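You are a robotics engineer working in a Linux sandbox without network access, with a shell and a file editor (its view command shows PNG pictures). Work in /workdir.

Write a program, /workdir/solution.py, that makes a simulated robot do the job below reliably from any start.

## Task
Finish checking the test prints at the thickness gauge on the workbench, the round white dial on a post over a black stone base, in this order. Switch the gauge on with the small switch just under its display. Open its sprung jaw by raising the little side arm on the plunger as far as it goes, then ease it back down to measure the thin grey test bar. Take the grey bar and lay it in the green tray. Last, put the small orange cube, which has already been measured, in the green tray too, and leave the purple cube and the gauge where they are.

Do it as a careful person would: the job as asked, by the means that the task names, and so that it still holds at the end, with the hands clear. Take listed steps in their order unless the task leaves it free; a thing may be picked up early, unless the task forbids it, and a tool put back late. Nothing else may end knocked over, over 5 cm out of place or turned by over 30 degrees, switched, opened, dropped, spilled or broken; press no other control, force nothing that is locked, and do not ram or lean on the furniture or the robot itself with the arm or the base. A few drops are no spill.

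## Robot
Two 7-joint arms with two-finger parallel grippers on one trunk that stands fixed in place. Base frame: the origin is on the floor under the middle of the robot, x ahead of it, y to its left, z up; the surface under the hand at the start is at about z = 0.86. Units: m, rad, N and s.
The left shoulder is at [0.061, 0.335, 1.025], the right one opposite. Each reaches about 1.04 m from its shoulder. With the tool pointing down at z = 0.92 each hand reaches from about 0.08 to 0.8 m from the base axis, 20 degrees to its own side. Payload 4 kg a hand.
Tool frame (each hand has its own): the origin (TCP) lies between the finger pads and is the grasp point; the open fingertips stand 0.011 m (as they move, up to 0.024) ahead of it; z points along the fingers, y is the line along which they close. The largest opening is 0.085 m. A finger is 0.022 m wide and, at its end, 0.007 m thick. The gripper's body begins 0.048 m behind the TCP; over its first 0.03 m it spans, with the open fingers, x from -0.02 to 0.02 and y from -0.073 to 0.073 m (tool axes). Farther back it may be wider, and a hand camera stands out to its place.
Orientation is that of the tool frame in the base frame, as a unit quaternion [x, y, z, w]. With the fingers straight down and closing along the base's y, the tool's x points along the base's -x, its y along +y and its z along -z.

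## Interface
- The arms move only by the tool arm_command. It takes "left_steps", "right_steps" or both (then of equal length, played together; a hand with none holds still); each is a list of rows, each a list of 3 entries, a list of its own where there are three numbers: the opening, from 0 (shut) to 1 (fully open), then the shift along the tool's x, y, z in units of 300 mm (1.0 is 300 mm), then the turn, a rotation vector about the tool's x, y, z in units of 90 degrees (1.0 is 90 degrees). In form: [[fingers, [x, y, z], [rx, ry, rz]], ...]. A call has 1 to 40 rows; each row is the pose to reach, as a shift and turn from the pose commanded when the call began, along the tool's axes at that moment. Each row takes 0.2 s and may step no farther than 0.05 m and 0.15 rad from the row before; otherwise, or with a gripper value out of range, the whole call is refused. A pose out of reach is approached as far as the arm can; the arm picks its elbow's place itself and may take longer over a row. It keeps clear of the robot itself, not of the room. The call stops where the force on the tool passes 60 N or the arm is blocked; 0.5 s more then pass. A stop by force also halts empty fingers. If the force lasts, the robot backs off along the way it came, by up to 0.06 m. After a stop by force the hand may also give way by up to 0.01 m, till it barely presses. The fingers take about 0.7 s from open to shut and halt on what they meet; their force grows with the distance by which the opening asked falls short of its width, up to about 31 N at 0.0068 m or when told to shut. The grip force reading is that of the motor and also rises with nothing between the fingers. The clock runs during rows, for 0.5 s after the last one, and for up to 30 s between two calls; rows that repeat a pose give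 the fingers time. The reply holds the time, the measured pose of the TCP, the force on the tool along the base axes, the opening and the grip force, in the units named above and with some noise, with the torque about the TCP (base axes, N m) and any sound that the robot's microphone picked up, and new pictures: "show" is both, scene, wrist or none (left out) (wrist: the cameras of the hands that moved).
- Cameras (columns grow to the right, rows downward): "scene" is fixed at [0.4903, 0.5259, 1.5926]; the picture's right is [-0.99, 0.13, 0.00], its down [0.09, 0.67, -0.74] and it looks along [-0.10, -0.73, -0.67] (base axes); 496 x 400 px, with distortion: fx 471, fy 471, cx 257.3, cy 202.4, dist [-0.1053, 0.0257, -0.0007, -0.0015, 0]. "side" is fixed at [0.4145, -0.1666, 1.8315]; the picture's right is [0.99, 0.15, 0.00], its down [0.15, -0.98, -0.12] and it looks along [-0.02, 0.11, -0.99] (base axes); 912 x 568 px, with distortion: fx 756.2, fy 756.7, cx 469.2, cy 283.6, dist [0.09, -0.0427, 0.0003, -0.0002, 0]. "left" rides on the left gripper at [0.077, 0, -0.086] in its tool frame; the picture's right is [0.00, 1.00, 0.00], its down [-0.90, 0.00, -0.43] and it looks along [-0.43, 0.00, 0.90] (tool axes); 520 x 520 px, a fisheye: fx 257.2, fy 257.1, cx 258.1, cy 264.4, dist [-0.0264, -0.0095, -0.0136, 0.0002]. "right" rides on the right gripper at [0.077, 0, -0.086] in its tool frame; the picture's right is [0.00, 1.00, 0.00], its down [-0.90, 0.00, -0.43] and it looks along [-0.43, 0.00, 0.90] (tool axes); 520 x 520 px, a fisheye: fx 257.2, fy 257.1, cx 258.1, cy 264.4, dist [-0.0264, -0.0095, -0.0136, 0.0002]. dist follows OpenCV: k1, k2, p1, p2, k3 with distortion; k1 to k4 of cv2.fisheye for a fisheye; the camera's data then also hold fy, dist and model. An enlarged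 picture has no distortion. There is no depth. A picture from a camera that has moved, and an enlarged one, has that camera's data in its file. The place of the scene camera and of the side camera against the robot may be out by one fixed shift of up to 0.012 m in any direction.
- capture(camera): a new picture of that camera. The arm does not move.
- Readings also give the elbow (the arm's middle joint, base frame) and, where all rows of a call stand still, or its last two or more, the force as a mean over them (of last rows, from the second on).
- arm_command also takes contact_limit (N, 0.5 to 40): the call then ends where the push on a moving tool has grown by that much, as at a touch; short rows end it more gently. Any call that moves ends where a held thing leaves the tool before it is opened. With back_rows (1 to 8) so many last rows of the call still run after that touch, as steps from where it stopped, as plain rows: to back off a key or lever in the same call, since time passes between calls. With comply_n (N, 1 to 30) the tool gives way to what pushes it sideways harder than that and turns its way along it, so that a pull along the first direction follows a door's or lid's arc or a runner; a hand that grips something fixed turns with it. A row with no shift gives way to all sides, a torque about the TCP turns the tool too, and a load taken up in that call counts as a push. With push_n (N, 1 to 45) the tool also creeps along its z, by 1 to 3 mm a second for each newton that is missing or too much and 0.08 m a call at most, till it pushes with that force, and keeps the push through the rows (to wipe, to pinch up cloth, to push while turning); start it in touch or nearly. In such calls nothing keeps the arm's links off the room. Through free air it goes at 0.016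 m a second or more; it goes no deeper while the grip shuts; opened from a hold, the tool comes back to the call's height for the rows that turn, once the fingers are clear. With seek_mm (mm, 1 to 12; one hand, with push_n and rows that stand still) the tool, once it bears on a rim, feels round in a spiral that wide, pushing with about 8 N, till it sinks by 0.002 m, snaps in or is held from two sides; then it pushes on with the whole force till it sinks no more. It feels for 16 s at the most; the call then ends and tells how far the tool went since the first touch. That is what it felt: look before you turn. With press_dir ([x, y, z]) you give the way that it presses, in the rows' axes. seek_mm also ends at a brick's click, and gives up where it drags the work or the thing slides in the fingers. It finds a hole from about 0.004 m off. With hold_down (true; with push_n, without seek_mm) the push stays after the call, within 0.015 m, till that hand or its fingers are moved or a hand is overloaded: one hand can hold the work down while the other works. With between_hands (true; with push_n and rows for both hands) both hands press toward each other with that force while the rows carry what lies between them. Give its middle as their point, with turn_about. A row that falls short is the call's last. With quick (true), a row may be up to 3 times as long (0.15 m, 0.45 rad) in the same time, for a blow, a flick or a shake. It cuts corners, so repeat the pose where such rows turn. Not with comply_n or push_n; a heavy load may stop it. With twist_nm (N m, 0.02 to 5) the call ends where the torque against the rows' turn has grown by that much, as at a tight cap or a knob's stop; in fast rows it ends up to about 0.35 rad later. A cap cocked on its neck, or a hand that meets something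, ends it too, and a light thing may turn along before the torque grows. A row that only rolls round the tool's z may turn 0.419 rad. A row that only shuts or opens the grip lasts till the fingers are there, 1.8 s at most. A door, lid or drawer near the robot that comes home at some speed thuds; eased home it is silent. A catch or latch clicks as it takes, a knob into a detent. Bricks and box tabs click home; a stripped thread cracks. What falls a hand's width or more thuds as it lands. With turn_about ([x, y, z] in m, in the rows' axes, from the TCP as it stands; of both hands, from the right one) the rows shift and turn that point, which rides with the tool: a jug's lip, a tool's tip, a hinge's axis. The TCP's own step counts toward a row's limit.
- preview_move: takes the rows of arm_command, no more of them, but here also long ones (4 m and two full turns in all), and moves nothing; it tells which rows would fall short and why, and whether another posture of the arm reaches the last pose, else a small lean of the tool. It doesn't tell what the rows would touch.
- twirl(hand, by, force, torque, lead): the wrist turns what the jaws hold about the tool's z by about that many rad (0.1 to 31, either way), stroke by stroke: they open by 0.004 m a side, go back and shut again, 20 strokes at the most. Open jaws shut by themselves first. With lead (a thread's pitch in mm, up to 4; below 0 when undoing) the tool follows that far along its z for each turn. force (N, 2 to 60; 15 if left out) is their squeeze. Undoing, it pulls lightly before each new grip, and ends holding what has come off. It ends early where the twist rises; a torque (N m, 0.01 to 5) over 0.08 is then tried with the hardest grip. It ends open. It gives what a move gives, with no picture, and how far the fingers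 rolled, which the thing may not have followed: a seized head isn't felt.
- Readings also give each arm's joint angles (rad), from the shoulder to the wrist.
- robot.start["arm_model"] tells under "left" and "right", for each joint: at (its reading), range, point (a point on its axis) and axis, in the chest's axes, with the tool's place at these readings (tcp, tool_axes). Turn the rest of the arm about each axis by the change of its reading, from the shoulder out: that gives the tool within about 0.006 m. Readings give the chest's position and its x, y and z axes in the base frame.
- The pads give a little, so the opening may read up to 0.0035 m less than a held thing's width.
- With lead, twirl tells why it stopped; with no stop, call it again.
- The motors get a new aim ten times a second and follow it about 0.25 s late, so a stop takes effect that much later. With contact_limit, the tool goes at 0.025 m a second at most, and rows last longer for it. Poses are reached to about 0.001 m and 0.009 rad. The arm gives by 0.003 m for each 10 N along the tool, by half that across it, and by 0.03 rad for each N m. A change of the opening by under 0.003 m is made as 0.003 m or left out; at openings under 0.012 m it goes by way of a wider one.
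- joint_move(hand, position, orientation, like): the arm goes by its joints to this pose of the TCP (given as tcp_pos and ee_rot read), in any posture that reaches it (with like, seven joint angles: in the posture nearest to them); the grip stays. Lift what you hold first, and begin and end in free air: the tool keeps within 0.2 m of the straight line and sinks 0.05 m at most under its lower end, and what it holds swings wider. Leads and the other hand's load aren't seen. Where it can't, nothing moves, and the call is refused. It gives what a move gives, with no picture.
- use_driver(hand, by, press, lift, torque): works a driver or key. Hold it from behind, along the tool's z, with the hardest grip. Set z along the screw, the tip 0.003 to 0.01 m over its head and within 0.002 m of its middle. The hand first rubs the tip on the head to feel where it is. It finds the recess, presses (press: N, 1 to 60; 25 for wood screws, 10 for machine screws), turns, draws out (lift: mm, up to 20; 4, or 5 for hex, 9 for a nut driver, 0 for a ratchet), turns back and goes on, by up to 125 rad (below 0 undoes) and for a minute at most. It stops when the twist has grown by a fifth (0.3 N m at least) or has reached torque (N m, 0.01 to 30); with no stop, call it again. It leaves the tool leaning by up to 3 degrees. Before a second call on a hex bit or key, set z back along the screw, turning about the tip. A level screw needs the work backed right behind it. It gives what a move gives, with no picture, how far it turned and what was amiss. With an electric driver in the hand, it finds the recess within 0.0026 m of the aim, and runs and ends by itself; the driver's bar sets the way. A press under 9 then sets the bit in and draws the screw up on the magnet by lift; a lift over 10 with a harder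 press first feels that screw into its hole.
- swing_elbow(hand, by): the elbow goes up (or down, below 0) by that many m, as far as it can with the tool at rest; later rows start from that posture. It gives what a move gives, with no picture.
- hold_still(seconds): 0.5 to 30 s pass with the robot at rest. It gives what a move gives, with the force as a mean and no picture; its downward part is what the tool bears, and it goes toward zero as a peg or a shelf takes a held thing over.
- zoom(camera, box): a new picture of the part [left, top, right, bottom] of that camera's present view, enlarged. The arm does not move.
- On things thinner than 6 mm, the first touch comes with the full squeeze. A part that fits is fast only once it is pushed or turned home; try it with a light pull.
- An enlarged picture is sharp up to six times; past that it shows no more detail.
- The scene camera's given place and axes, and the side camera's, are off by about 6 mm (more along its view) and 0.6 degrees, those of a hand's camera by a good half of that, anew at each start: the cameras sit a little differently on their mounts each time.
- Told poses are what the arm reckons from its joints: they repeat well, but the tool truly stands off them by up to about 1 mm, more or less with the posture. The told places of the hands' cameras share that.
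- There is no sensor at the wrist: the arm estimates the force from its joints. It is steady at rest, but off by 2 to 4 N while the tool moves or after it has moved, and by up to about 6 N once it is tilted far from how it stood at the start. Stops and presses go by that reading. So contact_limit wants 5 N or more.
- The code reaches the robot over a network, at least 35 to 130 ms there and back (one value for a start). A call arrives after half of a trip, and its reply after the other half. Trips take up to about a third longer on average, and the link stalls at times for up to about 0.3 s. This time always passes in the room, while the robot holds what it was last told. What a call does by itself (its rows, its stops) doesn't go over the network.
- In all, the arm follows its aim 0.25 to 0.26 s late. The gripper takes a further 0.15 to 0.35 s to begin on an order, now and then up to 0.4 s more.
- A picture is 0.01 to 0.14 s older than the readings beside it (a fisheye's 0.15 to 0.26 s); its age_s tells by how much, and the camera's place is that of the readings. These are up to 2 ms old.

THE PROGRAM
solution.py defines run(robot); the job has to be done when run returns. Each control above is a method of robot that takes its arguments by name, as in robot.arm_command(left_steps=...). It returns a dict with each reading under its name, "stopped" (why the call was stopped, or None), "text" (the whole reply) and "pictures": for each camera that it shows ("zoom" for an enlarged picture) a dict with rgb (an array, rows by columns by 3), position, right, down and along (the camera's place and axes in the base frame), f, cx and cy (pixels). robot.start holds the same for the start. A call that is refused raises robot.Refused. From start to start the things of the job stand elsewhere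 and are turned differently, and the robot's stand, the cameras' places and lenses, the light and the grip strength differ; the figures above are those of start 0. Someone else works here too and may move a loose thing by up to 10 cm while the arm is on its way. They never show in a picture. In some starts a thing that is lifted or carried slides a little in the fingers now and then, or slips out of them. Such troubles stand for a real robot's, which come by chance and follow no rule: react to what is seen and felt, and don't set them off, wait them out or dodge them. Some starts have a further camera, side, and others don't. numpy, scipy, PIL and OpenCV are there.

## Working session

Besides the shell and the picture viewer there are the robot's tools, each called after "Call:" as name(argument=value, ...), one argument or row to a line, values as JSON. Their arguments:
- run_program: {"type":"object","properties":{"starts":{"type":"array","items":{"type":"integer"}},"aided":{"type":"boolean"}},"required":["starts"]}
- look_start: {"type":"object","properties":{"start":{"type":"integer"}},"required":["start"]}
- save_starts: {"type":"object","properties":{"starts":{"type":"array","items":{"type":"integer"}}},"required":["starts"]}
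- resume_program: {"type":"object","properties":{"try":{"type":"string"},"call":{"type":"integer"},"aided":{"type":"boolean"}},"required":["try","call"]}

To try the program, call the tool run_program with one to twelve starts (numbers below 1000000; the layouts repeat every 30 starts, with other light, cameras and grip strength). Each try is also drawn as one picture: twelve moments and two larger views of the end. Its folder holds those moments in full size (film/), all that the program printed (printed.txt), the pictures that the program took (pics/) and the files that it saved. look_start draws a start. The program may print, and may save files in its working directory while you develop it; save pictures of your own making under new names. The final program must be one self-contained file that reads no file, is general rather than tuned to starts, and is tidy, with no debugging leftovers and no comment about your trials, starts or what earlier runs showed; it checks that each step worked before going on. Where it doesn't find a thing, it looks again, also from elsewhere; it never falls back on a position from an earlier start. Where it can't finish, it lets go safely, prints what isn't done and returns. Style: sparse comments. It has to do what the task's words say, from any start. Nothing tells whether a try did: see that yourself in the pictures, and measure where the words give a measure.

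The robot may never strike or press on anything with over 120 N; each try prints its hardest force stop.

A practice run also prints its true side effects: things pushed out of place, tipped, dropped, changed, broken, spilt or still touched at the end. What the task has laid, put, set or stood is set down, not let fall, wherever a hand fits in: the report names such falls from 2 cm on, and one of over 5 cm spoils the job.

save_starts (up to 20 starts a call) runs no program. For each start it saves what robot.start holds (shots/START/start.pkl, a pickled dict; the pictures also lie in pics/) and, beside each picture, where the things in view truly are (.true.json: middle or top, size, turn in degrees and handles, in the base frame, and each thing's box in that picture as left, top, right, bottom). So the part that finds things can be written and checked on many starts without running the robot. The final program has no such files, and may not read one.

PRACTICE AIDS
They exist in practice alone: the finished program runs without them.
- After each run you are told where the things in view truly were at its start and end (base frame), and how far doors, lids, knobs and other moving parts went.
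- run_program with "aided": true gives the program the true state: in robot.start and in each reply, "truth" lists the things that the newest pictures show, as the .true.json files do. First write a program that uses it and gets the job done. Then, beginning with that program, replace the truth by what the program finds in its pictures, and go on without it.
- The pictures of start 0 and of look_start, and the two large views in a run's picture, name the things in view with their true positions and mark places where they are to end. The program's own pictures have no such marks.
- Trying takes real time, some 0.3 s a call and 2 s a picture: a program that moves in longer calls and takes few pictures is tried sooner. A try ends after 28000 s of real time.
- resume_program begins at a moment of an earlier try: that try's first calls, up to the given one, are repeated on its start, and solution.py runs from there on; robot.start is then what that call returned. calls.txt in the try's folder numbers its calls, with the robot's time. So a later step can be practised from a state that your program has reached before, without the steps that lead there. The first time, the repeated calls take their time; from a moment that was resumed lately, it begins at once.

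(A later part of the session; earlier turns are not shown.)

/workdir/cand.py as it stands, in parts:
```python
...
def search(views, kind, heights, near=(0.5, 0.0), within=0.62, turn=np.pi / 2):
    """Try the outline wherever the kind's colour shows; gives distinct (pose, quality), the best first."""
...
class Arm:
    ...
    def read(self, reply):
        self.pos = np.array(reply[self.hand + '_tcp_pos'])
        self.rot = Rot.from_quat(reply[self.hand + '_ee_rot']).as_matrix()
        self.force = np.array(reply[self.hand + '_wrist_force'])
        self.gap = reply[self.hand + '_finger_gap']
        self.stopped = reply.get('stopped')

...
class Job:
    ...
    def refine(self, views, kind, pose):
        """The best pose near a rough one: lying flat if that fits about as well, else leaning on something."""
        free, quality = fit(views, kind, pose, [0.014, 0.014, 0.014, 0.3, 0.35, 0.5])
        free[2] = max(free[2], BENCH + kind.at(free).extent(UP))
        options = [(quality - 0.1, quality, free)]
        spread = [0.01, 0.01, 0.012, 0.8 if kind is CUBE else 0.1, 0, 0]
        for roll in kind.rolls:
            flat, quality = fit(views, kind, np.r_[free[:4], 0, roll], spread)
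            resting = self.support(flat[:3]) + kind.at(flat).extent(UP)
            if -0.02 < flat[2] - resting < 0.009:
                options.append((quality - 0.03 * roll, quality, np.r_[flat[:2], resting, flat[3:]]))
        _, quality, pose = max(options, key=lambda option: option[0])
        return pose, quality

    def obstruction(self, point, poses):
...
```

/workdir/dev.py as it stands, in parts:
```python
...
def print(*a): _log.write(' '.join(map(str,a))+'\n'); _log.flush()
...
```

```bash
cd /workdir && cp main.py solution.py; for d in runs/027_*; do echo $d; grep -E "ROLLER|fit orange|Error" $d/log.txt | cut -c1-120; done; grep -H "fit orange cube q 0\.[0-8]" runs/01[6-9]*/log.txt runs/02[0-5]*/log.txt | cut -c6-130
```

```text
runs/027_start351
  [24] fit orange cube q 0.55 err [ 36.1 -73.3  -5.1] [-7.1 43.  -0.1]
  [24] fit orange cube q 0.29 err [ 39.9 -65.1  -5.7] [-10.   0.   0.]
ROLLER 0 None
  [36] fit orange cube q 0.60 err [  36.5 -150.1   -0.8] [ 7.3 41.8 14.3]
  [36] fit orange cube q 0.36 err [  42.7 -150.    -3.9] [39.6  0.   0. ]
ROLLER 1 [ 0.0045 -0.0051  0.0072 -0.2046  0.7288  0.2502]
  [48] fit orange cube q 0.56 err [  45.6 -224.6    0.1] [-22.5  42.9   1.9]
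  [48] fit orange cube q 0.33 err [  52.5 -225.9   -5.4] [31.3  0.   0. ]
ROLLER 2 None
  [60] fit orange cube q 0.50 err [ 32.8 -73.5   2.5] [ 42.7 -43.8   5.7]
  [60] fit orange cube q 0.32 err [ 41.8 -73.7  -7.7] [-38.2   0.    0. ]
ROLLER 3 None
runs/027_start384
  [24] fit orange cube q 0.51 err [-45.8 -69.7   1.4] [12.  11.5 42. ]
  [24] fit orange cube q 0.35 err [-41.1 -63.7  -2.6] [22.3  0.   0. ]
ROLLER 0 None
  [36] fit orange cube q 0.53 err [ -45.9 -146.6    4.1] [ 7.5 42.7  8.8]
  [36] fit orange cube q 0.34 err [ -37.6 -147.8   -5.3] [-19.6   0.    0. ]
ROLLER 1 None
  [48] fit orange cube q 0.57 err [ -34.5 -221.3    2.5] [-44.   41.4  18.5]
  [48] fit orange cube q 0.35 err [ -27.1 -220.7   -3.7] [-12.4   0.    0. ]
ROLLER 2 None
  [60] fit orange cube q 0.53 err [-39.9 -68.4 -17.2] [-25.4  41.9   2.6]
  [60] fit orange cube q 0.33 err [-38.3 -70.6  -9.5] [-2.5  0.   0. ]
ROLLER 3 None
runs/027_start6
  [24] fit orange cube q 0.53 err [  20.8 -263.9    3.6] [25.5 42.3  7.7]
  [24] fit orange cube q 0.33 err [  28.2 -262.2   -6.2] [-12.7   0.    0. ]
ROLLER 0 None
  [36] fit orange cube q 0.54 err [  24.9 -344.7   -8.3] [13.7 41.8  6.5]
  [36] fit orange cube q 0.32 err [  18.4 -349.7   -2.9] [-6.8  0.   0. ]
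ROLLER 1 None
  [48] fit orange cube q 0.58 err [  31.5 -413.2    2.8] [21.8 34.   1.5]
  [48] fit orange cube q 0.34 err [  40.  -415.    -5.8] [-31.4   0.    0. ]
ROLLER 2 None
  [60] fit orange cube q 0.51 err [  20.4 -265.1    4.6] [18.2 43.   6.6]
  [60] fit orange cube q 0.30 err [  28.2 -261.6   -6. ] [-10.5   0.    0. ]
ROLLER 3 None
016_start1/log.txt:  [159] fit orange cube q 0.72 err [-0.3  0.   0.6] [ 0.7  2.  33.7]
016_start1/log.txt:  [159] fit orange cube q 0.74 err [-0.  -0.1 -2.6] [0.4 0.  0. ]
016_start1/log.txt:  [181] fit orange cube q 0.76 err [0.3 0.4 1.7] [ 0.8  2.7 30.4]
016_start1/log.txt:  [181] fit orange cube q 0.75 err [-0.1 -0.3 -2.1] [0.8 0.  0. ]
016_start1/log.txt:  [208] fit orange cube q 0.86 err [ 1.4 -3.9 -0.1] [-2.9 -6.3 13.9]
016_start1/log.txt:  [208] fit orange cube q 0.84 err [-1.  -2.9 -0.6] [1.2 0.  0. ]
022_start62/log.txt:  [117] fit orange cube q 0.88 err [ 2.1  0.4 -0. ] [0.3 0.  0. ]
022_start66/log.txt:  [120] fit orange cube q 0.88 err [0.2 1.3 1.6] [-0.6  0.   0. ]
024_start68/log.txt:  [73] fit orange cube q 0.50 err [ 2.4 -0.3 -3.9] [ -4.4 -34.    7.1]
024_start68/log.txt:  [73] fit orange cube q 0.53 err [-0.3  0.1 -3.7] [0.6 0.  0. ]
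024_start68/log.txt:  [85] fit orange cube q 0.60 err [-1.6 -0.8 -3.4] [-3.4 25.6 -3.2]
024_start68/log.txt:  [85] fit orange cube q 0.48 err [-0.7  0.1 -1.5] [0. 0. 0.]
025_start1/log.txt:  [134] fit orange cube q 0.83 err [ 2.6 -0.  -2.6] [4.4 0.  0. ]
```

```bash
cd /workdir && python3 - <<'E'
import glob,re
for f in sorted(glob.glob('runs/01[2-9]*/log.txt')+glob.glob('runs/02[0-5]*/log.txt')):
    L=open(f).read().split('\n')
    for i,l in enumerate(L):
        if 'search grey bar' in l and i+2<len(L) and 'fit grey bar' in L[i+1] and 'fit grey bar' in L[i+2]:
            qs=[float(re.search(r'q (-?[\d.]+)',x).group(1)) for x in L[i+1:i+4] if 'fit grey bar' in x]
            if qs[0]-0.1>max(qs[1:])-0.03 or max(qs)<0.8: print(f[5:-8],qs,L[i+1].split('err')[-1][:60])
E
```

```text
014_start10 [0.81, 0.72, 0.48]  [-1.6  1.3 -4.3] [-1.1 -4.3 11.5]
014_start11 [0.89, 0.42, 0.28]  [ 3.4 -0.7 -1.7] [-0.3 30.7  8.8]
015_start55 [0.79, 0.79, 0.5]  [ 0.4  0.1 -0.4] [-1.5  5.7 -7. ]
016_start53 [0.49, 0.47, 0.69]  [-2.7 -5.   3.4] [0.4 3.7 3.4]
016_start53 [0.48, 0.43, 0.72]  [ 1.2 -6.8 11.7] [-1.1  8.  -6.9]
016_start53 [0.49, 0.46, 0.69]  [1.4 5.7 7.7] [ -1.1   7.  -13.9]
017_start53 [0.46, 0.46, 0.71]  [5.6 4.1 1.5] [ 0.2  4.6 13.8]
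017_start53 [0.74, 0.44, 0.61]  [ 3.8 -4.1 -4. ] [ 0.  -0.5 70.6]
018_start53 [0.77, 0.74, 0.43]  [  2.2  11.3 -77.7] [-15.6   5.4   2.3]
019_start53 [0.6, 0.39, 0.3]  [115.3 250.6   2.2] [24.5 24.7  0.8]
019_start53 [0.64, 0.27, 0.15]  [129.1 326.5 -11. ] [45.6 43.4 16.2]
019_start53 [0.58, 0.55, 0.34]  [109.5 182.4  13.7] [26.6 26.8  5.6]
019_start53 [0.5, 0.31, 0.25]  [105.7 317.7  -2.3] [32.6 25.5  0.9]
019_start53 [0.49, 0.37, 0.36]  [220.8 290.6  -9.7] [-69.   -0.8  25.6]
019_start53 [0.61, 0.37, 0.31]  [106.9 181.3  17.6] [25.  27.4  4.4]
019_start53 [0.54, 0.4, 0.26]  [118.9 184.7  -0.7] [22.3 23.1  2.2]
019_start53 [0.64, 0.36, 0.39]  [150.4 219.3  53.7] [-65.    4.2 -43.6]
019_start53 [0.6, 0.36, 0.3]  [114.8 251.2   3. ] [26.6 25.3  1.2]
019_start53 [0.5, 0.36, 0.3]  [102.1 319.1   5.7] [37.4 20.9  2.7]
019_start53 [0.6, 0.63, 0.39]  [108.  248.7   5.7] [23.3 20.4  6.9]
019_start53 [0.59, 0.37, 0.3]  [114.3 184.7   4.8] [21.6 24.9  0.6]
019_start53 [0.46, 0.29, 0.25]  [ 99.7 313.9   8.1] [32.7 27.4  3.5]
019_start53 [0.56, 0.41, 0.33]  [117.5 186.    0.4] [23.8 24.4  3.7]
019_start53 [0.58, 0.39, 0.19]  [102.8 250.   22. ] [21.5 28.  -1.7]
023_start63 [0.99, 0.91, 0.55]  [ 1.5  0.2 -1.9] [-0.3  1.1 13.9]
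023_start67 [0.98, 0.87, 0.55]  [ 1.4  0.9 -0.5] [ 0.7  1.5 16.6]
023_start67 [0.96, 0.86, 0.55]  [-0.1  0.6 -0. ] [ 0.7  1.3 17.3]
```

```bash
cd /workdir && cp cand.py main.py && python3 - <<'E'
s=open('main.py').read()
def rep(a,b):
    global s
    assert s.count(a)==1,a
    s=s.replace(a,b)
rep("options = [(quality - 0.1, quality, free)]","options = [(free, quality - 0.1)]")
rep("options.append((quality - 0.03 * roll, quality, np.r_[flat[:2], resting, flat[3:]]))","options.append((np.r_[flat[:2], resting, flat[3:]], quality - 0.02 * roll))")
rep("""        _, quality, pose = max(options, key=lambda option: option[0])
        return pose, quality
""","""        return max(options, key=lambda option: option[1])
""")
open('main.py','w').write(s)
E
diff main_v6.py main.py; awk 'length>120' main.py; cp main.py solution.py && python3 -c "import solution" && python3 - <<'E'
import ast,re
s=open('/workdir/solution.py').read()
t=ast.parse(s)
names=[n.name for n in ast.walk(t) if isinstance(n,(ast.FunctionDef,ast.ClassDef))]+[x.id for n in t.body if isinstance(n,ast.Assign) for tg in n.targets for x in ast.walk(tg) if isinstance(x,ast.Name)]
print('unused:',[n for n in names if len(re.findall(r'\b'+n+r'\b',s))<2 and n not in('run','__init__')])
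E
```

```text
186c186
<         shade = np.minimum(light, 0)
---
>         shade, glare = np.minimum(light, 0), np.maximum(light, 0)
194c194
<             'orange': ramp(red + 0.2 * shade, 0.11, 0.21) * ramp(blue + 0.15 * red, 0.12, 0.05),
---
>             'orange': ramp(red + 0.2 * shade + 0.35 * glare, 0.11, 0.21) * ramp(blue + 0.15 * red, 0.12, 0.05),
712c712
<         options = [(quality - 0.1, quality, free)]
---
>         options = [(free, quality - 0.1)]
718,720c718,719
<                 options.append((quality - 0.03 * roll, quality, np.r_[flat[:2], resting, flat[3:]]))
<         _, quality, pose = max(options, key=lambda option: option[0])
<         return pose, quality
---
>                 options.append((np.r_[flat[:2], resting, flat[3:]], quality - 0.02 * roll))
>         return max(options, key=lambda option: option[1])
unused: []
```

Call:
run_program(
  starts=[451,484,517,550,583,616,649,682,715,748],
)

```text
start 451: the program ran to its end; ended at 219 s after 127 calls; force stops 0; side effects: none; picture: runs/028_start451/film.png
truly, at the start (base frame, m): thickness gauge power switch middle [0.688, -0.07, 1.026], turned to -24.0 degrees (shut -24.0, open 24.0); thickness gauge lifter middle [0.715, -0.091, 0.96], slid to 0.0115 (shut 0.0, open 0.05); printed test bar middle [0.691, -0.075, 0.901], turned 180.0 degrees; done tray top [0.282, 0.166, 0.863], turned 108.0 degrees; test cube middle [0.573, 0.069, 0.872], turned -120.0 degrees; spool roller middle [0.516, -0.2, 0.869], turned -94.0 degrees; spool roller middle [0.52, -0.275, 0.869], turned -96.0 degrees; spool roller middle [0.53, -0.35, 0.869], turned -85.0 degrees; test cube middle [0.584, -0.07, 0.872], turned -90.0 degrees; arbor press ram middle [0.72,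 -0.3, 1.123], slid to -0.0 (shut 0.0, open 0.07); done tray middle [0.282, 0.166, 0.885], turned 108.0 degrees; wire drawer middle [0.368, -0.18, 0.739], slid to 0.0 (shut 0.0, open 0.34); drone battery middle [0.582, 0.13, 0.873], turned -90.0 degrees; thickness gauge middle [0.74, -0.07, 0.98], turned -90.0 degrees; drone battery middle [0.58, 0.195, 0.873], turned -88.0 degrees; drone battery middle [0.568, 0.26, 0.873], turned -82.0 degrees
truly, at the end (base frame, m): thickness gauge power switch middle [0.688, -0.07, 1.036], turned to 24.0 degrees (shut -24.0, open 24.0); thickness gauge lifter middle [0.715, -0.091, 0.949], slid to -0.0 (shut 0.0, open 0.05); printed test bar middle [0.273, 0.19, 0.869], turned -72.0 degrees; done tray top [0.282, 0.166, 0.863], turned 108.0 degrees; test cube middle [0.265, 0.11, 0.875], turned -132.0 degrees; done tray middle [0.282, 0.166, 0.885], turned 108.0 degrees; spool roller middle [0.516, -0.2, 0.869], turned -94.0 degrees; arbor press ram middle [0.72, -0.3, 1.123], slid to -0.0 (shut 0.0, open 0.07); spool roller middle [0.52, -0.275, 0.869], turned -96.0 degrees; drone battery middle [0.58, 0.195, 0.873], turned -88.0 degrees; drone battery middle [0.568, 0.26, 0.873], turned -82.0 degrees; drone battery middle [0.582, 0.13, 0.873], turned -90.0 degrees; spool roller middle [0.53, -0.35, 0.869], turned -85.0 degrees; test cube middle [0.584, -0.07, 0.872], turned -90.0 degrees
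truly, parts that move: thickness gauge power switch turns from -24 (shut) to 24 (open) degrees: -24 at the start, -24 to 24 on the way, 24 at the end; thickness gauge lifter slides from 0 (shut) to 50 (open) mm: 11.5 at the start, -0 to 50 on the way, -0 at the end; arbor press ram slides from 0 (shut) to 70 (open) mm: -0 at the start, -0 to -0 on the way, -0 at the end; wire drawer slides from 0 (shut) to 340 (open) mm: 0 at the start, 0 to 0 on the way, 0 at the end; drone battery charger power switch turns from -24 (shut) to 24 (open) degrees: -24 at the start, -24 to -24 on the way, -24 at the end; arbor press lever turns from 0 (shut) to 95 (open) degrees: -0 at the start, -0 to -0 on the way, -0 at the end; servos drawer slides from 0 (shut) to 340 (open) mm: 0 at the start, 0 to 0 on the way, 0 at the end
Done: the gauge is on, the bar is measured, and bar and cube lie in the tray.

start 484: the program ran to its end; ended at 219 s after 129 calls; force stops 0; side effects: none; picture: runs/028_start484/film.png
truly, at the start (base frame, m): thickness gauge power switch middle [0.688, -0.07, 1.026], turned to -24.0 degrees (shut -24.0, open 24.0); thickness gauge lifter middle [0.715, -0.091, 0.96], slid to 0.0115 (shut 0.0, open 0.05); printed test bar middle [0.691, -0.075, 0.901], turned 180.0 degrees; done tray top [0.303, 0.256, 0.863], turned -26.0 degrees; test cube middle [0.492, 0.134, 0.872], turned -29.0 degrees; spool roller middle [0.516, -0.2, 0.869], turned -94.0 degrees; spool roller middle [0.519, -0.275, 0.869], turned -96.0 degrees; test cube middle [0.57, -0.07, 0.872], turned -90.0 degrees; arbor press ram middle [0.72, -0.3, 1.123], slid to -0.0 (shut 0.0, open 0.07); spool roller middle [0.53, -0.35, 0.869], turned -85.0 degrees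; done tray middle [0.303, 0.256, 0.885], turned -26.0 degrees; thickness gauge middle [0.74, -0.07, 0.98], turned -90.0 degrees; drone battery middle [0.568, 0.13, 0.873], turned -90.0 degrees; drone battery middle [0.567, 0.195, 0.873], turned -88.0 degrees; drone battery middle [0.555, 0.26, 0.873], turned -82.0 degrees; drone battery charger power switch middle [0.653, 0.102, 0.883], turned to -24.0 degrees (shut -24.0, open 24.0)
truly, at the end (base frame, m): thickness gauge power switch middle [0.688, -0.07, 1.036], turned to 24.0 degrees (shut -24.0, open 24.0); thickness gauge lifter middle [0.715, -0.091, 0.949], slid to -0.0 (shut 0.0, open 0.05); printed test bar middle [0.325, 0.24, 0.869], turned -116.0 degrees; done tray top [0.303, 0.256, 0.863], turned -26.0 degrees; test cube middle [0.259, 0.276, 0.875], turned -161.0 degrees; done tray middle [0.303, 0.256, 0.885], turned -26.0 degrees; spool roller middle [0.516, -0.2, 0.869], turned -94.0 degrees; arbor press ram middle [0.72, -0.3, 1.123], slid to -0.0 (shut 0.0, open 0.07); spool roller middle [0.519, -0.275, 0.869], turned -96.0 degrees; drone battery middle [0.567, 0.195, 0.873], turned -88.0 degrees; drone battery middle [0.555, 0.26, 0.873], turned -82.0 degrees; drone battery middle [0.568, 0.13, 0.873], turned -90.0 degrees; test cube middle [0.57, -0.07, 0.872], turned -90.0 degrees; spool roller middle [0.53, -0.35, 0.869], turned -85.0 degrees
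truly, parts that move: thickness gauge power switch turns from -24 (shut) to 24 (open) degrees: -24 at the start, -24 to 24 on the way, 24 at the end; thickness gauge lifter slides from 0 (shut) to 50 (open) mm: 11.5 at the start, -0 to 50 on the way, -0 at the end; arbor press ram slides from 0 (shut) to 70 (open) mm: -0 at the start, -0 to -0 on the way, -0 at the end; drone battery charger power switch turns from -24 (shut) to 24 (open) degrees: -24 at the start, -24 to -24 on the way, -24 at the end; arbor press lever turns from 0 (shut) to 95 (open) degrees: -0 at the start, -0 to -0 on the way, -0 at the end; board test jig pin plate slides from 0 (shut) to 70 (open) mm: -0 at the start, -0 to -0 on the way, -0 at the end
Done: the gauge is on, the bar is measured, and bar and cube lie in the tray.

start 517: the program ran to its end; ended at 223 s after 132 calls; force stops 0; side effects: none; picture: runs/028_start517/film.png
truly, at the start (base frame, m): thickness gauge power switch middle [0.738, -0.07, 1.026], turned to -24.0 degrees (shut -24.0, open 24.0); thickness gauge lifter middle [0.765, -0.091, 0.96], slid to 0.0115 (shut 0.0, open 0.05); printed test bar middle [0.741, -0.075, 0.901], turned 180.0 degrees; done tray top [0.391, 0.2, 0.863], turned 112.0 degrees; test cube middle [0.598, 0.029, 0.872], turned 43.0 degrees; spool roller middle [0.566, -0.2, 0.869], turned -94.0 degrees; spool roller middle [0.57, -0.275, 0.869], turned -96.0 degrees; done tray middle [0.391, 0.2, 0.885], turned 112.0 degrees; test cube middle [0.625, -0.07, 0.872], turned -90.0 degrees; spool roller middle [0.58, -0.35, 0.869], turned -85.0 degrees; arbor press ram middle [0.77, -0.3, 1.123], slid to -0.0 (shut 0.0, open 0.07); drone battery middle [0.623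, 0.13, 0.873], turned -90.0 degrees; drone battery middle [0.621, 0.195, 0.873], turned -88.0 degrees; drone battery middle [0.609, 0.26, 0.873], turned -82.0 degrees; thickness gauge middle [0.79, -0.07, 0.98], turned -90.0 degrees
truly, at the end (base frame, m): thickness gauge power switch middle [0.738, -0.07, 1.036], turned to 24.0 degrees (shut -24.0, open 24.0); thickness gauge lifter middle [0.765, -0.091, 0.949], slid to -0.0 (shut 0.0, open 0.05); printed test bar middle [0.411, 0.18, 0.869], turned -159.0 degrees; done tray top [0.391, 0.2, 0.863], turned 111.0 degrees; test cube middle [0.373, 0.241, 0.875], turned 52.0 degrees; done tray middle [0.391, 0.2, 0.885], turned 111.0 degrees; spool roller middle [0.566, -0.2, 0.869], turned -94.0 degrees; spool roller middle [0.57, -0.275, 0.869], turned -96.0 degrees; drone battery middle [0.621, 0.195, 0.873], turned -88.0 degrees; drone battery middle [0.609, 0.26, 0.873], turned -82.0 degrees; arbor press ram middle [0.77, -0.3, 1.123], slid to -0.0 (shut 0.0, open 0.07); drone battery middle [0.623, 0.13, 0.873], turned -90.0 degrees; spool roller middle [0.58, -0.35, 0.869], turned -85.0 degrees
truly, parts that move: thickness gauge power switch turns from -24 (shut) to 24 (open) degrees: -24 at the start, -24 to 24 on the way, 24 at the end; thickness gauge lifter slides from 0 (shut) to 50 (open) mm: 11.5 at the start, -0 to 50 on the way, -0 at the end; arbor press ram slides from 0 (shut) to 70 (open) mm: -0 at the start, -0 to -0 on the way, -0 at the end; drone battery charger power switch turns from -24 (shut) to 24 (open) degrees: -24 at the start, -24 to -24 on the way, -24 at the end; arbor press lever turns from 0 (shut) to 95 (open) degrees: -0 at the start, -0 to -0 on the way, -0 at the end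; board test jig lever turns from 0 (shut) to 95 (open) degrees: -0 at the start, -0 to -0 on the way, -0 at the end; board test jig pin plate slides from 0 (shut) to 70 (open) mm: -0 at the start, -0 to -0 on the way, -0 at the end
Done: the gauge is on, the bar is measured, and bar and cube lie in the tray.

start 550: the program ran to its end; ended at 207 s after 127 calls; force stops 0; side effects: none; picture: runs/028_start550/film.png
truly, at the start (base frame, m): thickness gauge power switch middle [0.688, -0.07, 1.026], turned to -24.0 degrees (shut -24.0, open 24.0); thickness gauge lifter middle [0.715, -0.091, 0.96], slid to 0.0115 (shut 0.0, open 0.05); printed test bar middle [0.691, -0.075, 0.901], turned 180.0 degrees; done tray top [0.342, 0.024, 0.863], turned 159.0 degrees; test cube middle [0.586, -0.067, 0.872], turned 23.0 degrees; spool roller middle [0.516, -0.2, 0.869], turned -94.0 degrees; spool roller middle [0.519, -0.275, 0.869], turned -96.0 degrees; test cube middle [0.54, -0.035, 0.872], turned -90.0 degrees; spool roller middle [0.53, -0.35, 0.869], turned -85.0 degrees; arbor press ram middle [0.72, -0.3, 1.123], slid to -0.0 (shut 0.0, open 0.07); done tray middle [0.342, 0.024, 0.885], turned 159.0 degrees; drone battery middle [0.538, 0.165, 0.873], turned -90.0 degrees; drone battery middle [0.536, 0.23, 0.873], turned -88.0 degrees; thickness gauge middle [0.74, -0.07, 0.98], turned -90.0 degrees; drone battery middle [0.524, 0.295, 0.873], turned -82.0 degrees; drone battery charger power switch middle [0.653, 0.102, 0.883], turned to -24.0 degrees (shut -24.0, open 24.0)
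truly, at the end (base frame, m): thickness gauge power switch middle [0.688, -0.07, 1.036], turned to 24.0 degrees (shut -24.0, open 24.0); thickness gauge lifter middle [0.715, -0.091, 0.949], slid to -0.0 (shut 0.0, open 0.05); printed test bar middle [0.366, 0.009, 0.869], turned 159.0 degrees; done tray top [0.342, 0.024, 0.863], turned 159.0 degrees; test cube middle [0.285, 0.044, 0.875], turned 68.0 degrees; done tray middle [0.342, 0.024, 0.885], turned 159.0 degrees; spool roller middle [0.516, -0.2, 0.869], turned -94.0 degrees; arbor press ram middle [0.72, -0.3, 1.123], slid to -0.0 (shut 0.0, open 0.07); drone battery middle [0.538, 0.165, 0.873], turned -90.0 degrees; drone battery middle [0.536, 0.23, 0.873], turned -88.0 degrees; spool roller middle [0.519, -0.275, 0.869], turned -96.0 degrees; drone battery middle [0.524, 0.295, 0.873], turned -82.0 degrees; test cube middle [0.54, -0.035, 0.872], turned -90.0 degrees; spool roller middle [0.53, -0.35, 0.869], turned -85.0 degrees
truly, parts that move: thickness gauge power switch turns from -24 (shut) to 24 (open) degrees: -24 at the start, -24 to 24 on the way, 24 at the end; thickness gauge lifter slides from 0 (shut) to 50 (open) mm: 11.5 at the start, -0 to 50 on the way, -0 at the end; arbor press ram slides from 0 (shut) to 70 (open) mm: -0 at the start, -0 to -0 on the way, -0 at the end; drone battery charger power switch turns from -24 (shut) to 24 (open) degrees: -24 at the start, -24 to -24 on the way, -24 at the end; arbor press lever turns from 0 (shut) to 95 (open) degrees: -0 at the start, -0 to -0 on the way, -0 at the end
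Done: the gauge is on, the bar is measured, and bar and cube lie in the tray.

start 583: the program ran to its end; ended at 210 s after 128 calls; force stops 0; side effects: none; picture: runs/028_start583/film.png
truly, at the start (base frame, m): thickness gauge power switch middle [0.738, -0.07, 1.026], turned to -24.0 degrees (shut -24.0, open 24.0); thickness gauge lifter middle [0.765, -0.091, 0.96], slid to 0.0115 (shut 0.0, open 0.05); printed test bar middle [0.741, -0.075, 0.901], turned 180.0 degrees; done tray top [0.354, 0.021, 0.863], turned -112.0 degrees; test cube middle [0.57, 0.083, 0.872], turned -10.0 degrees; done tray middle [0.354, 0.021, 0.885], turned -112.0 degrees; spool roller middle [0.566, -0.2, 0.869], turned -94.0 degrees; drone battery middle [0.588, 0.17, 0.873], turned -90.0 degrees; test cube middle [0.59, -0.03, 0.872], turned -90.0 degrees; drone battery middle [0.586, 0.235, 0.873], turned -88.0 degrees; spool roller middle [0.569, -0.275, 0.869], turned -96.0 degrees; drone battery middle [0.574, 0.3, 0.873], turned -82.0 degrees
truly, at the end (base frame, m): thickness gauge power switch middle [0.738, -0.07, 1.036], turned to 24.0 degrees (shut -24.0, open 24.0); thickness gauge lifter middle [0.765, -0.091, 0.949], slid to -0.0 (shut 0.0, open 0.05); printed test bar middle [0.356, -0.013, 0.869], turned 158.0 degrees; done tray top [0.354, 0.021, 0.863], turned -112.0 degrees; test cube middle [0.364, 0.05, 0.875], turned -67.0 degrees; done tray middle [0.354, 0.021, 0.885], turned -112.0 degrees; spool roller middle [0.566, -0.2, 0.869], turned -94.0 degrees; drone battery middle [0.588, 0.17, 0.873], turned -90.0 degrees; drone battery middle [0.586, 0.235, 0.873], turned -88.0 degrees; spool roller middle [0.569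, -0.275, 0.869], turned -96.0 degrees; drone battery middle [0.574, 0.3, 0.873], turned -82.0 degrees; arbor press ram middle [0.77, -0.3, 1.123], slid to -0.0 (shut 0.0, open 0.07); test cube middle [0.59, -0.03, 0.872], turned -90.0 degrees; spool roller middle [0.58, -0.35, 0.869], turned -85.0 degrees
truly, parts that move: thickness gauge power switch turns from -24 (shut) to 24 (open) degrees: -24 at the start, -24 to 24 on the way, 24 at the end; thickness gauge lifter slides from 0 (shut) to 50 (open) mm: 11.5 at the start, -0 to 50 on the way, -0 at the end; arbor press ram slides from 0 (shut) to 70 (open) mm: -0 at the start, -0 to -0 on the way, -0 at the end; drone battery charger power switch turns from -24 (shut) to 24 (open) degrees: -24 at the start, -24 to -24 on the way, -24 at the end; arbor press lever turns from 0 (shut) to 95 (open) degrees: -0 at the start, -0 to -0 on the way, -0 at the end; wire drawer slides from 0 (shut) to 340 (open) mm: 0 at the start, 0 to 0 on the way, 0 at the end; servos drawer slides from 0 (shut) to 340 (open) mm: 0 at the start, 0 to 0 on the way, 0 at the end; hot ends drawer slides from 0 (shut) to 340 (open) mm: 0 at the start, 0 to 0 on the way, 0 at the end
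Done: the gauge is on, the bar is measured, and bar and cube lie in the tray.

start 616: the program ran to its end; ended at 213 s after 127 calls; force stops 0; side effects: none; picture: runs/028_start616/film.png
truly, at the start (base frame, m): thickness gauge power switch middle [0.688, -0.02, 1.026], turned to -24.0 degrees (shut -24.0, open 24.0); thickness gauge lifter middle [0.715, -0.041, 0.96], slid to 0.0115 (shut 0.0, open 0.05); printed test bar middle [0.691, -0.025, 0.901], turned 180.0 degrees; done tray top [0.274, 0.08, 0.863], turned -93.0 degrees; test cube middle [0.578, 0.08, 0.872], turned 167.0 degrees; spool roller middle [0.52, -0.225, 0.869], turned -96.0 degrees; spool roller middle [0.516, -0.15, 0.869], turned -94.0 degrees; drone battery middle [0.462, 0.245, 0.873], turned -88.0 degrees; drone battery middle [0.463, 0.18, 0.873], turned -90.0 degrees; drone battery middle [0.449, 0.31, 0.873], turned -82.0 degrees; arbor press ram middle [0.72, -0.25, 1.123], slid to -0.0 (shut 0.0, open 0.07); spool roller middle [0.53, -0.3, 0.869], turned -85.0 degrees; test cube middle [0.465, -0.02, 0.872], turned -90.0 degrees; done tray middle [0.274, 0.08, 0.885], turned -93.0 degrees; drone battery charger power switch middle [0.653, 0.152, 0.883], turned to -24.0 degrees (shut -24.0, open 24.0); arbor press lever middle [0.769, -0.324, 1.259], turned to -0.0 degrees (shut 0.0, open 95.0)
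truly, at the end (base frame, m): thickness gauge power switch middle [0.688, -0.02, 1.036], turned to 24.0 degrees (shut -24.0, open 24.0); thickness gauge lifter middle [0.715, -0.041, 0.949], slid to -0.0 (shut 0.0, open 0.05); printed test bar middle [0.274, 0.106, 0.869], turned -93.0 degrees; done tray top [0.274, 0.08, 0.863], turned -93.0 degrees; test cube middle [0.24, 0.037, 0.875], turned 117.0 degrees; drone battery middle [0.463, 0.18, 0.873], turned -90.0 degrees; drone battery middle [0.462, 0.245, 0.873], turned -88.0 degrees; done tray middle [0.274, 0.08, 0.885], turned -93.0 degrees; arbor press ram middle [0.72, -0.25, 1.123], slid to -0.0 (shut 0.0, open 0.07); drone battery middle [0.449, 0.31, 0.873], turned -82.0 degrees; spool roller middle [0.516, -0.15, 0.869], turned -94.0 degrees; spool roller middle [0.52, -0.225, 0.869], turned -96.0 degrees; test cube middle [0.465, -0.02, 0.872], turned -90.0 degrees; spool roller middle [0.53, -0.3, 0.869], turned -85.0 degrees; arbor press lever middle [0.769, -0.324, 1.259], turned to -0.0 degrees (shut 0.0, open 95.0); drone battery charger power switch middle [0.653, 0.152, 0.883], turned to -24.0 degrees (shut -24.0, open 24.0)
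truly, parts that move: thickness gauge power switch turns from -24 (shut) to 24 (open) degrees: -24 at the start, -24 to 24 on the way, 24 at the end; thickness gauge lifter slides from 0 (shut) to 50 (open) mm: 11.5 at the start, -0 to 50 on the way, -0 at the end; arbor press ram slides from 0 (shut) to 70 (open) mm: -0 at the start, -0 to -0 on the way, -0 at the end; drone battery charger power switch turns from -24 (shut) to 24 (open) degrees: -24 at the start, -24 to -24 on the way, -24 at the end; arbor press lever turns from 0 (shut) to 95 (open) degrees: -0 at the start, -0 to -0 on the way, -0 at the end; wire drawer slides from 0 (shut) to 340 (open) mm: 0 at the start, 0 to 0 on the way, 0 at the end; servos drawer slides from 0 (shut) to 340 (open) mm: 0 at the start, 0 to 0 on the way, 0 at the end; hot ends drawer slides from 0 (shut) to 340 (open) mm: 0 at the start, 0 to 0 on the way, 0 at the end
Done: the gauge is on, the bar is measured, and bar and cube lie in the tray.

start 649: the program ran to its end; ended at 210 s after 130 calls; force stops 0; side effects: none; picture: runs/028_start649/film.png
truly, at the start (base frame, m): thickness gauge power switch middle [0.688, -0.07, 1.026], turned to -24.0 degrees (shut -24.0, open 24.0); thickness gauge lifter middle [0.715, -0.091, 0.96], slid to 0.0115 (shut 0.0, open 0.05); printed test bar middle [0.691, -0.075, 0.901], turned 180.0 degrees; done tray top [0.342, 0.258, 0.863], turned 67.0 degrees; test cube middle [0.5, 0.016, 0.872], turned -8.0 degrees; spool roller middle [0.516, -0.2, 0.869], turned -94.0 degrees; spool roller middle [0.52, -0.275, 0.869], turned -96.0 degrees; arbor press ram middle [0.72, -0.3, 1.123], slid to -0.0 (shut 0.0, open 0.07); test cube middle [0.54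, -0.111, 0.872], turned -90.0 degrees; spool roller middle [0.53, -0.35, 0.869], turned -85.0 degrees; done tray middle [0.342, 0.258, 0.885], turned 67.0 degrees; drone battery middle [0.524, 0.219, 0.873], turned -82.0 degrees; drone battery middle [0.536, 0.154, 0.873], turned -88.0 degrees; arbor press lever middle [0.769, -0.374, 1.259], turned to -0.0 degrees (shut 0.0, open 95.0); drone battery middle [0.538, 0.089, 0.873], turned -90.0 degrees; thickness gauge middle [0.74, -0.07, 0.98], turned -90.0 degrees
truly, at the end (base frame, m): thickness gauge power switch middle [0.688, -0.07, 1.036], turned to 24.0 degrees (shut -24.0, open 24.0); thickness gauge lifter middle [0.715, -0.091, 0.949], slid to -0.0 (shut 0.0, open 0.05); printed test bar middle [0.352, 0.28, 0.869], turned -114.0 degrees; done tray top [0.342, 0.258, 0.863], turned 67.0 degrees; test cube middle [0.295, 0.225, 0.875], turned 6.0 degrees; done tray middle [0.342, 0.258, 0.885], turned 67.0 degrees; drone battery middle [0.524, 0.219, 0.873], turned -82.0 degrees; spool roller middle [0.516, -0.2, 0.869], turned -94.0 degrees; drone battery middle [0.536, 0.154, 0.873], turned -88.0 degrees; arbor press ram middle [0.72, -0.3, 1.123], slid to -0.0 (shut 0.0, open 0.07); spool roller middle [0.52, -0.275, 0.869], turned -96.0 degrees; test cube middle [0.54, -0.111, 0.872], turned -90.0 degrees; drone battery middle [0.538, 0.089, 0.873], turned -90.0 degrees; spool roller middle [0.53, -0.35, 0.869], turned -85.0 degrees
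truly, parts that move: thickness gauge power switch turns from -24 (shut) to 24 (open) degrees: -24 at the start, -24 to 24 on the way, 24 at the end; thickness gauge lifter slides from 0 (shut) to 50 (open) mm: 11.5 at the start, -0 to 50 on the way, -0 at the end; arbor press ram slides from 0 (shut) to 70 (open) mm: -0 at the start, -0 to -0 on the way, -0 at the end; arbor press lever turns from 0 (shut) to 95 (open) degrees: -0 at the start, -0 to -0 on the way, -0 at the end; drone battery charger power switch turns from -24 (shut) to 24 (open) degrees: -24 at the start, -24 to -24 on the way, -24 at the end; board test jig pin plate slides from 0 (shut) to 70 (open) mm: -0 at the start, -0 to -0 on the way, -0 at the end
Done: the gauge is on, the bar is measured, and bar and cube lie in the tray.

start 682: the program ran to its end; ended at 223 s after 129 calls; force stops 0; side effects: none; picture: runs/028_start682/film.png
truly, at the start (base frame, m): thickness gauge power switch middle [0.738, -0.12, 1.026], turned to -24.0 degrees (shut -24.0, open 24.0); thickness gauge lifter middle [0.765, -0.141, 0.96], slid to 0.0115 (shut 0.0, open 0.05); printed test bar middle [0.741, -0.125, 0.901], turned 180.0 degrees; done tray top [0.372, -0.009, 0.863], turned -89.0 degrees; test cube middle [0.642, -0.261, 0.872], turned -10.0 degrees; done tray middle [0.372, -0.009, 0.885], turned -89.0 degrees; drone battery middle [0.586, 0.1, 0.873], turned -88.0 degrees; drone battery middle [0.588, 0.035, 0.873], turned -90.0 degrees; drone battery middle [0.574, 0.165, 0.873], turned -82.0 degrees; spool roller middle [0.566, -0.25, 0.869], turned -94.0 degrees; spool roller middle [0.569, -0.325, 0.869], turned -96.0 degrees; spool roller middle [0.58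, -0.4, 0.869], turned -85.0 degrees; arbor press ram middle [0.77, -0.35, 1.123], slid to -0.0 (shut 0.0, open 0.07); test cube middle [0.59, -0.165, 0.872], turned -90.0 degrees; drone battery charger power switch middle [0.703, 0.052, 0.883], turned to -24.0 degrees (shut -24.0, open 24.0)
truly, at the end (base frame, m): thickness gauge power switch middle [0.738, -0.12, 1.036], turned to 24.0 degrees (shut -24.0, open 24.0); thickness gauge lifter middle [0.765, -0.141, 0.949], slid to -0.0 (shut 0.0, open 0.05); printed test bar middle [0.384, -0.039, 0.869], turned -179.0 degrees; done tray top [0.372, -0.009, 0.863], turned -89.0 degrees; test cube middle [0.367, 0.036, 0.875], turned 17.0 degrees; done tray middle [0.372, -0.009, 0.885], turned -89.0 degrees; drone battery middle [0.574, 0.165, 0.873], turned -82.0 degrees; spool roller middle [0.566, -0.25, 0.869], turned -94.0 degrees; test cube middle [0.59, -0.165, 0.872], turned -90.0 degrees; drone battery middle [0.586, 0.1, 0.873], turned -88.0 degrees; spool roller middle [0.569, -0.325, 0.869], turned -96.0 degrees; drone battery middle [0.588, 0.035, 0.873], turned -90.0 degrees
truly, parts that move: thickness gauge power switch turns from -24 (shut) to 24 (open) degrees: -24 at the start, -24 to 24 on the way, 24 at the end; thickness gauge lifter slides from 0 (shut) to 50 (open) mm: 11.5 at the start, -0 to 50 on the way, -0 at the end; arbor press ram slides from 0 (shut) to 70 (open) mm: -0 at the start, -0 to -0 on the way, -0 at the end; drone battery charger power switch turns from -24 (shut) to 24 (open) degrees: -24 at the start, -24 to -24 on the way, -24 at the end; wire drawer slides from 0 (shut) to 340 (open) mm: 0 at the start, 0 to 0 on the way, 0 at the end; servos drawer slides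 from 0 (shut) to 340 (open) mm: 0 at the start, 0 to 0 on the way, 0 at the end; arbor press lever turns from 0 (shut) to 95 (open) degrees: -0 at the start, -0 to -0 on the way, -0 at the end
Done: the gauge is on, the bar is measured, and bar and cube lie in the tray.

start 715: the program ran to its end; ended at 216 s after 126 calls; force stops 0; side effects: none; picture: runs/028_start715/film.png
truly, at the start (base frame, m): thickness gauge power switch middle [0.688, -0.02, 1.026], turned to -24.0 degrees (shut -24.0, open 24.0); thickness gauge lifter middle [0.715, -0.041, 0.96], slid to 0.0115 (shut 0.0, open 0.05); printed test bar middle [0.691, -0.025, 0.901], turned 180.0 degrees; done tray top [0.301, 0.105, 0.863], turned 37.0 degrees; test cube middle [0.586, -0.17, 0.872], turned 50.0 degrees; done tray middle [0.301, 0.105, 0.885], turned 37.0 degrees; drone battery middle [0.538, 0.104, 0.873], turned -90.0 degrees; drone battery middle [0.536, 0.169, 0.873], turned -88.0 degrees; drone battery middle [0.524, 0.234, 0.873], turned -82.0 degrees; spool roller middle [0.516, -0.15, 0.869], turned -94.0 degrees; spool roller middle [0.519, -0.225, 0.869], turned -96.0 degrees; arbor press ram middle [0.72, -0.25, 1.123], slid to -0.0 (shut 0.0, open 0.07); test cube middle [0.54, -0.096, 0.872], turned -90.0 degrees; spool roller middle [0.53, -0.3, 0.869], turned -85.0 degrees; drone battery charger power switch middle [0.653, 0.152, 0.883], turned to -24.0 degrees (shut -24.0, open 24.0)
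truly, at the end (base frame, m): thickness gauge power switch middle [0.688, -0.02, 1.036], turned to 24.0 degrees (shut -24.0, open 24.0); thickness gauge lifter middle [0.715, -0.041, 0.949], slid to -0.0 (shut 0.0, open 0.05); printed test bar middle [0.322, 0.119, 0.869], turned -144.0 degrees; done tray top [0.301, 0.105, 0.863], turned 37.0 degrees; test cube middle [0.251, 0.07, 0.875], turned 126.0 degrees; done tray middle [0.301, 0.105, 0.885], turned 37.0 degrees; arbor press ram middle [0.72, -0.25, 1.123], slid to -0.0 (shut 0.0, open 0.07); spool roller middle [0.516, -0.15, 0.869], turned -94.0 degrees; drone battery middle [0.524, 0.234, 0.873], turned -82.0 degrees; spool roller middle [0.519, -0.225, 0.869], turned -96.0 degrees; drone battery middle [0.536, 0.169, 0.873], turned -88.0 degrees; drone battery middle [0.538, 0.104, 0.873], turned -90.0 degrees; test cube middle [0.54, -0.096, 0.872], turned -90.0 degrees; spool roller middle [0.53, -0.3, 0.869], turned -85.0 degrees; arbor press lever middle [0.769, -0.325, 1.259], turned to -0.0 degrees (shut 0.0, open 95.0); drone battery charger power switch middle [0.653, 0.152, 0.883], turned to -24.0 degrees (shut -24.0, open 24.0)
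truly, parts that move: thickness gauge power switch turns from -24 (shut) to 24 (open) degrees: -24 at the start, -24 to 24 on the way, 24 at the end; thickness gauge lifter slides from 0 (shut) to 50 (open) mm: 11.5 at the start, -0 to 50 on the way, -0 at the end; arbor press ram slides from 0 (shut) to 70 (open) mm: -0 at the start, -0 to -0 on the way, -0 at the end; drone battery charger power switch turns from -24 (shut) to 24 (open) degrees: -24 at the start, -24 to -24 on the way, -24 at the end; arbor press lever turns from 0 (shut) to 95 (open) degrees: -0 at the start, -0 to -0 on the way, -0 at the end; wire drawer slides from 0 (shut) to 340 (open) mm: 0 at the start, 0 to 0 on the way, 0 at the end; servos drawer slides from 0 (shut) to 340 (open) mm: 0 at the start, 0 to 0 on the way, 0 at the end
Done: the gauge is on, the bar is measured, and bar and cube lie in the tray.

start 748: the program ran to its end; ended at 274 s after 179 calls; force stops 0; side effects: none; picture: runs/028_start748/film.png
truly, at the start (base frame, m): thickness gauge power switch middle [0.688, -0.12, 1.026], turned to -24.0 degrees (shut -24.0, open 24.0); thickness gauge lifter middle [0.715, -0.141, 0.96], slid to 0.0115 (shut 0.0, open 0.05); printed test bar middle [0.691, -0.125, 0.901], turned 180.0 degrees; done tray top [0.332, -0.121, 0.863], turned 178.0 degrees; test cube middle [0.556, -0.051, 0.872], turned -85.0 degrees; done tray middle [0.332, -0.121, 0.885], turned 178.0 degrees; spool roller middle [0.516, -0.25, 0.869], turned -94.0 degrees; test cube middle [0.54, -0.168, 0.872], turned -90.0 degrees; spool roller middle [0.52, -0.325, 0.869], turned -96.0 degrees; drone battery middle [0.536, 0.097, 0.873], turned -88.0 degrees; drone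 battery middle [0.524, 0.162, 0.873], turned -82.0 degrees; drone battery middle [0.538, 0.032, 0.873], turned -90.0 degrees; arbor press ram middle [0.72, -0.35, 1.123], slid to -0.0 (shut 0.0, open 0.07); spool roller middle [0.53, -0.4, 0.869], turned -85.0 degrees; drone battery charger power switch middle [0.653, 0.052, 0.883], turned to -24.0 degrees (shut -24.0, open 24.0); thickness gauge middle [0.74, -0.12, 0.98], turned -90.0 degrees
truly, at the end (base frame, m): thickness gauge power switch middle [0.688, -0.12, 1.036], turned to 24.0 degrees (shut -24.0, open 24.0); thickness gauge lifter middle [0.715, -0.141, 0.949], slid to -0.0 (shut 0.0, open 0.05); printed test bar middle [0.361, -0.126, 0.869], turned 178.0 degrees; done tray top [0.332, -0.121, 0.863], turned 177.0 degrees; test cube middle [0.271, -0.119, 0.875], turned -78.0 degrees; done tray middle [0.332, -0.121, 0.885], turned 177.0 degrees; drone battery middle [0.524, 0.162, 0.873], turned -82.0 degrees; spool roller middle [0.516, -0.25, 0.869], turned -94.0 degrees; test cube middle [0.54, -0.168, 0.872], turned -90.0 degrees; drone battery middle [0.536, 0.097, 0.873], turned -88.0 degrees; arbor press ram middle [0.72, -0.35, 1.123], slid to -0.0 (shut 0.0, open 0.07); spool roller middle [0.52, -0.325, 0.869], turned -96.0 degrees; drone battery middle [0.538, 0.032, 0.873], turned -90.0 degrees; board test jig lever middle [0.769, 0.336, 1.199], turned to -0.0 degrees (shut 0.0, open 95.0); finished sensor board middle [0.547, 0.35, 0.864], turned -85.0 degrees; spool roller middle [0.53, -0.4, 0.869], turned -85.0 degrees
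truly, parts that move: thickness gauge power switch turns from -24 (shut) to 24 (open) degrees: -24 at the start, -24 to 24 on the way, 24 at the end; thickness gauge lifter slides from 0 (shut) to 50 (open) mm: 11.5 at the start, -0 to 50 on the way, -0 at the end; arbor press ram slides from 0 (shut) to 70 (open) mm: -0 at the start, -0 to -0 on the way, -0 at the end; drone battery charger power switch turns from -24 (shut) to 24 (open) degrees: -24 at the start, -24 to -24 on the way, -24 at the end; arbor press lever turns from 0 (shut) to 95 (open) degrees: -0 at the start, -0 to -0 on the way, -0 at the end; board test jig lever turns from 0 (shut) to 95 (open) degrees: -0 at the start, -0 to -0 on the way, -0 at the end; wire drawer slides from 0 (shut) to 340 (open) mm: 0 at the start, 0 to 0 on the way, 0 at the end
grey bar: it slipped out of the fingers; trying again
grey bar: the fingers did not get the grey bar; trying again
Done: the gauge is on, the bar is measured, and bar and cube lie in the tray.
```

```bash
cd /workdir && cmp main.py solution.py && cmp solution.py runs/028_start748/solution.py && echo same && python3 - <<'E'
import numpy as np,glob,cv2
D={451:((.282,.166,108),(.273,.19,-72),(.265,.11,-132)),484:((.303,.256,-26),(.325,.24,-116),(.259,.276,-161)),517:((.391,.2,111),(.411,.18,-159),(.373,.241,52)),
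550:((.342,.024,159),(.366,.009,159),(.285,.044,68)),583:((.354,.021,-112),(.356,-.013,158),(.364,.05,-67)),616:((.274,.08,-93),(.274,.106,-93),(.24,.037,117)),
649:((.342,.258,67),(.352,.28,-114),(.295,.225,6)),682:((.372,-.009,-89),(.384,-.039,-179),(.367,.036,17)),715:((.301,.105,37),(.322,.119,-144),(.251,.07,126)),748:((.332,-.121,177),(.361,-.126,178),(.271,-.119,-78))}
R=lambda d:np.array([[np.cos(np.radians(d)),-np.sin(np.radians(d))],[np.sin(np.radians(d)),np.cos(np.radians(d))]])
for k,(t,b,c) in D.items():
    m=[]
    for p,h in (b,(.05,.012)),(c,(.0125,.0125)):
        pts=np.array(p[:2])+np.array([[s*h[0],u*h[1]] for s in(1,-1) for u in(1,-1)])@R(p[2]).T
        m.append(round(1000*(np.array([.114,.084])-abs((pts-t[:2])@R(t[2]))).min()))
    print(k,'mm to the nearest wall: bar, cube',m)
fs=[f for f in sorted(glob.glob('runs/028_start748/pics/*.png')) if 85<=int(f.split('/')[-1][:3])<=160 and 'right' in f][:10]
ims=[]
for f in fs:
    im=cv2.resize(cv2.imread(f),(280,280)); cv2.putText(im,f.split('/')[-1][:-4],(4,16),0,0.6,(0,255,255),2); ims.append(im)
while len(ims)%5: ims.append(ims[0]*0)
cv2.imwrite('/tmp/m.png',np.vstack([np.hstack(ims[i:i+5]) for i in range(0,len(ims),5)]))
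E
```

```text
same
451 mm to the nearest wall: bar, cube [38, 33]
484 mm to the nearest wall: bar, cube [29, 48]
517 mm to the nearest wall: bar, cube [22, 52]
550 mm to the nearest wall: bar, cube [36, 41]
583 mm to the nearest wall: bar, cube [19, 65]
616 mm to the nearest wall: bar, cube [38, 35]
649 mm to the nearest wall: bar, cube [40, 37]
682 mm to the nearest wall: bar, cube [23, 53]
715 mm to the nearest wall: bar, cube [39, 40]
748 mm to the nearest wall: bar, cube [35, 38]
```

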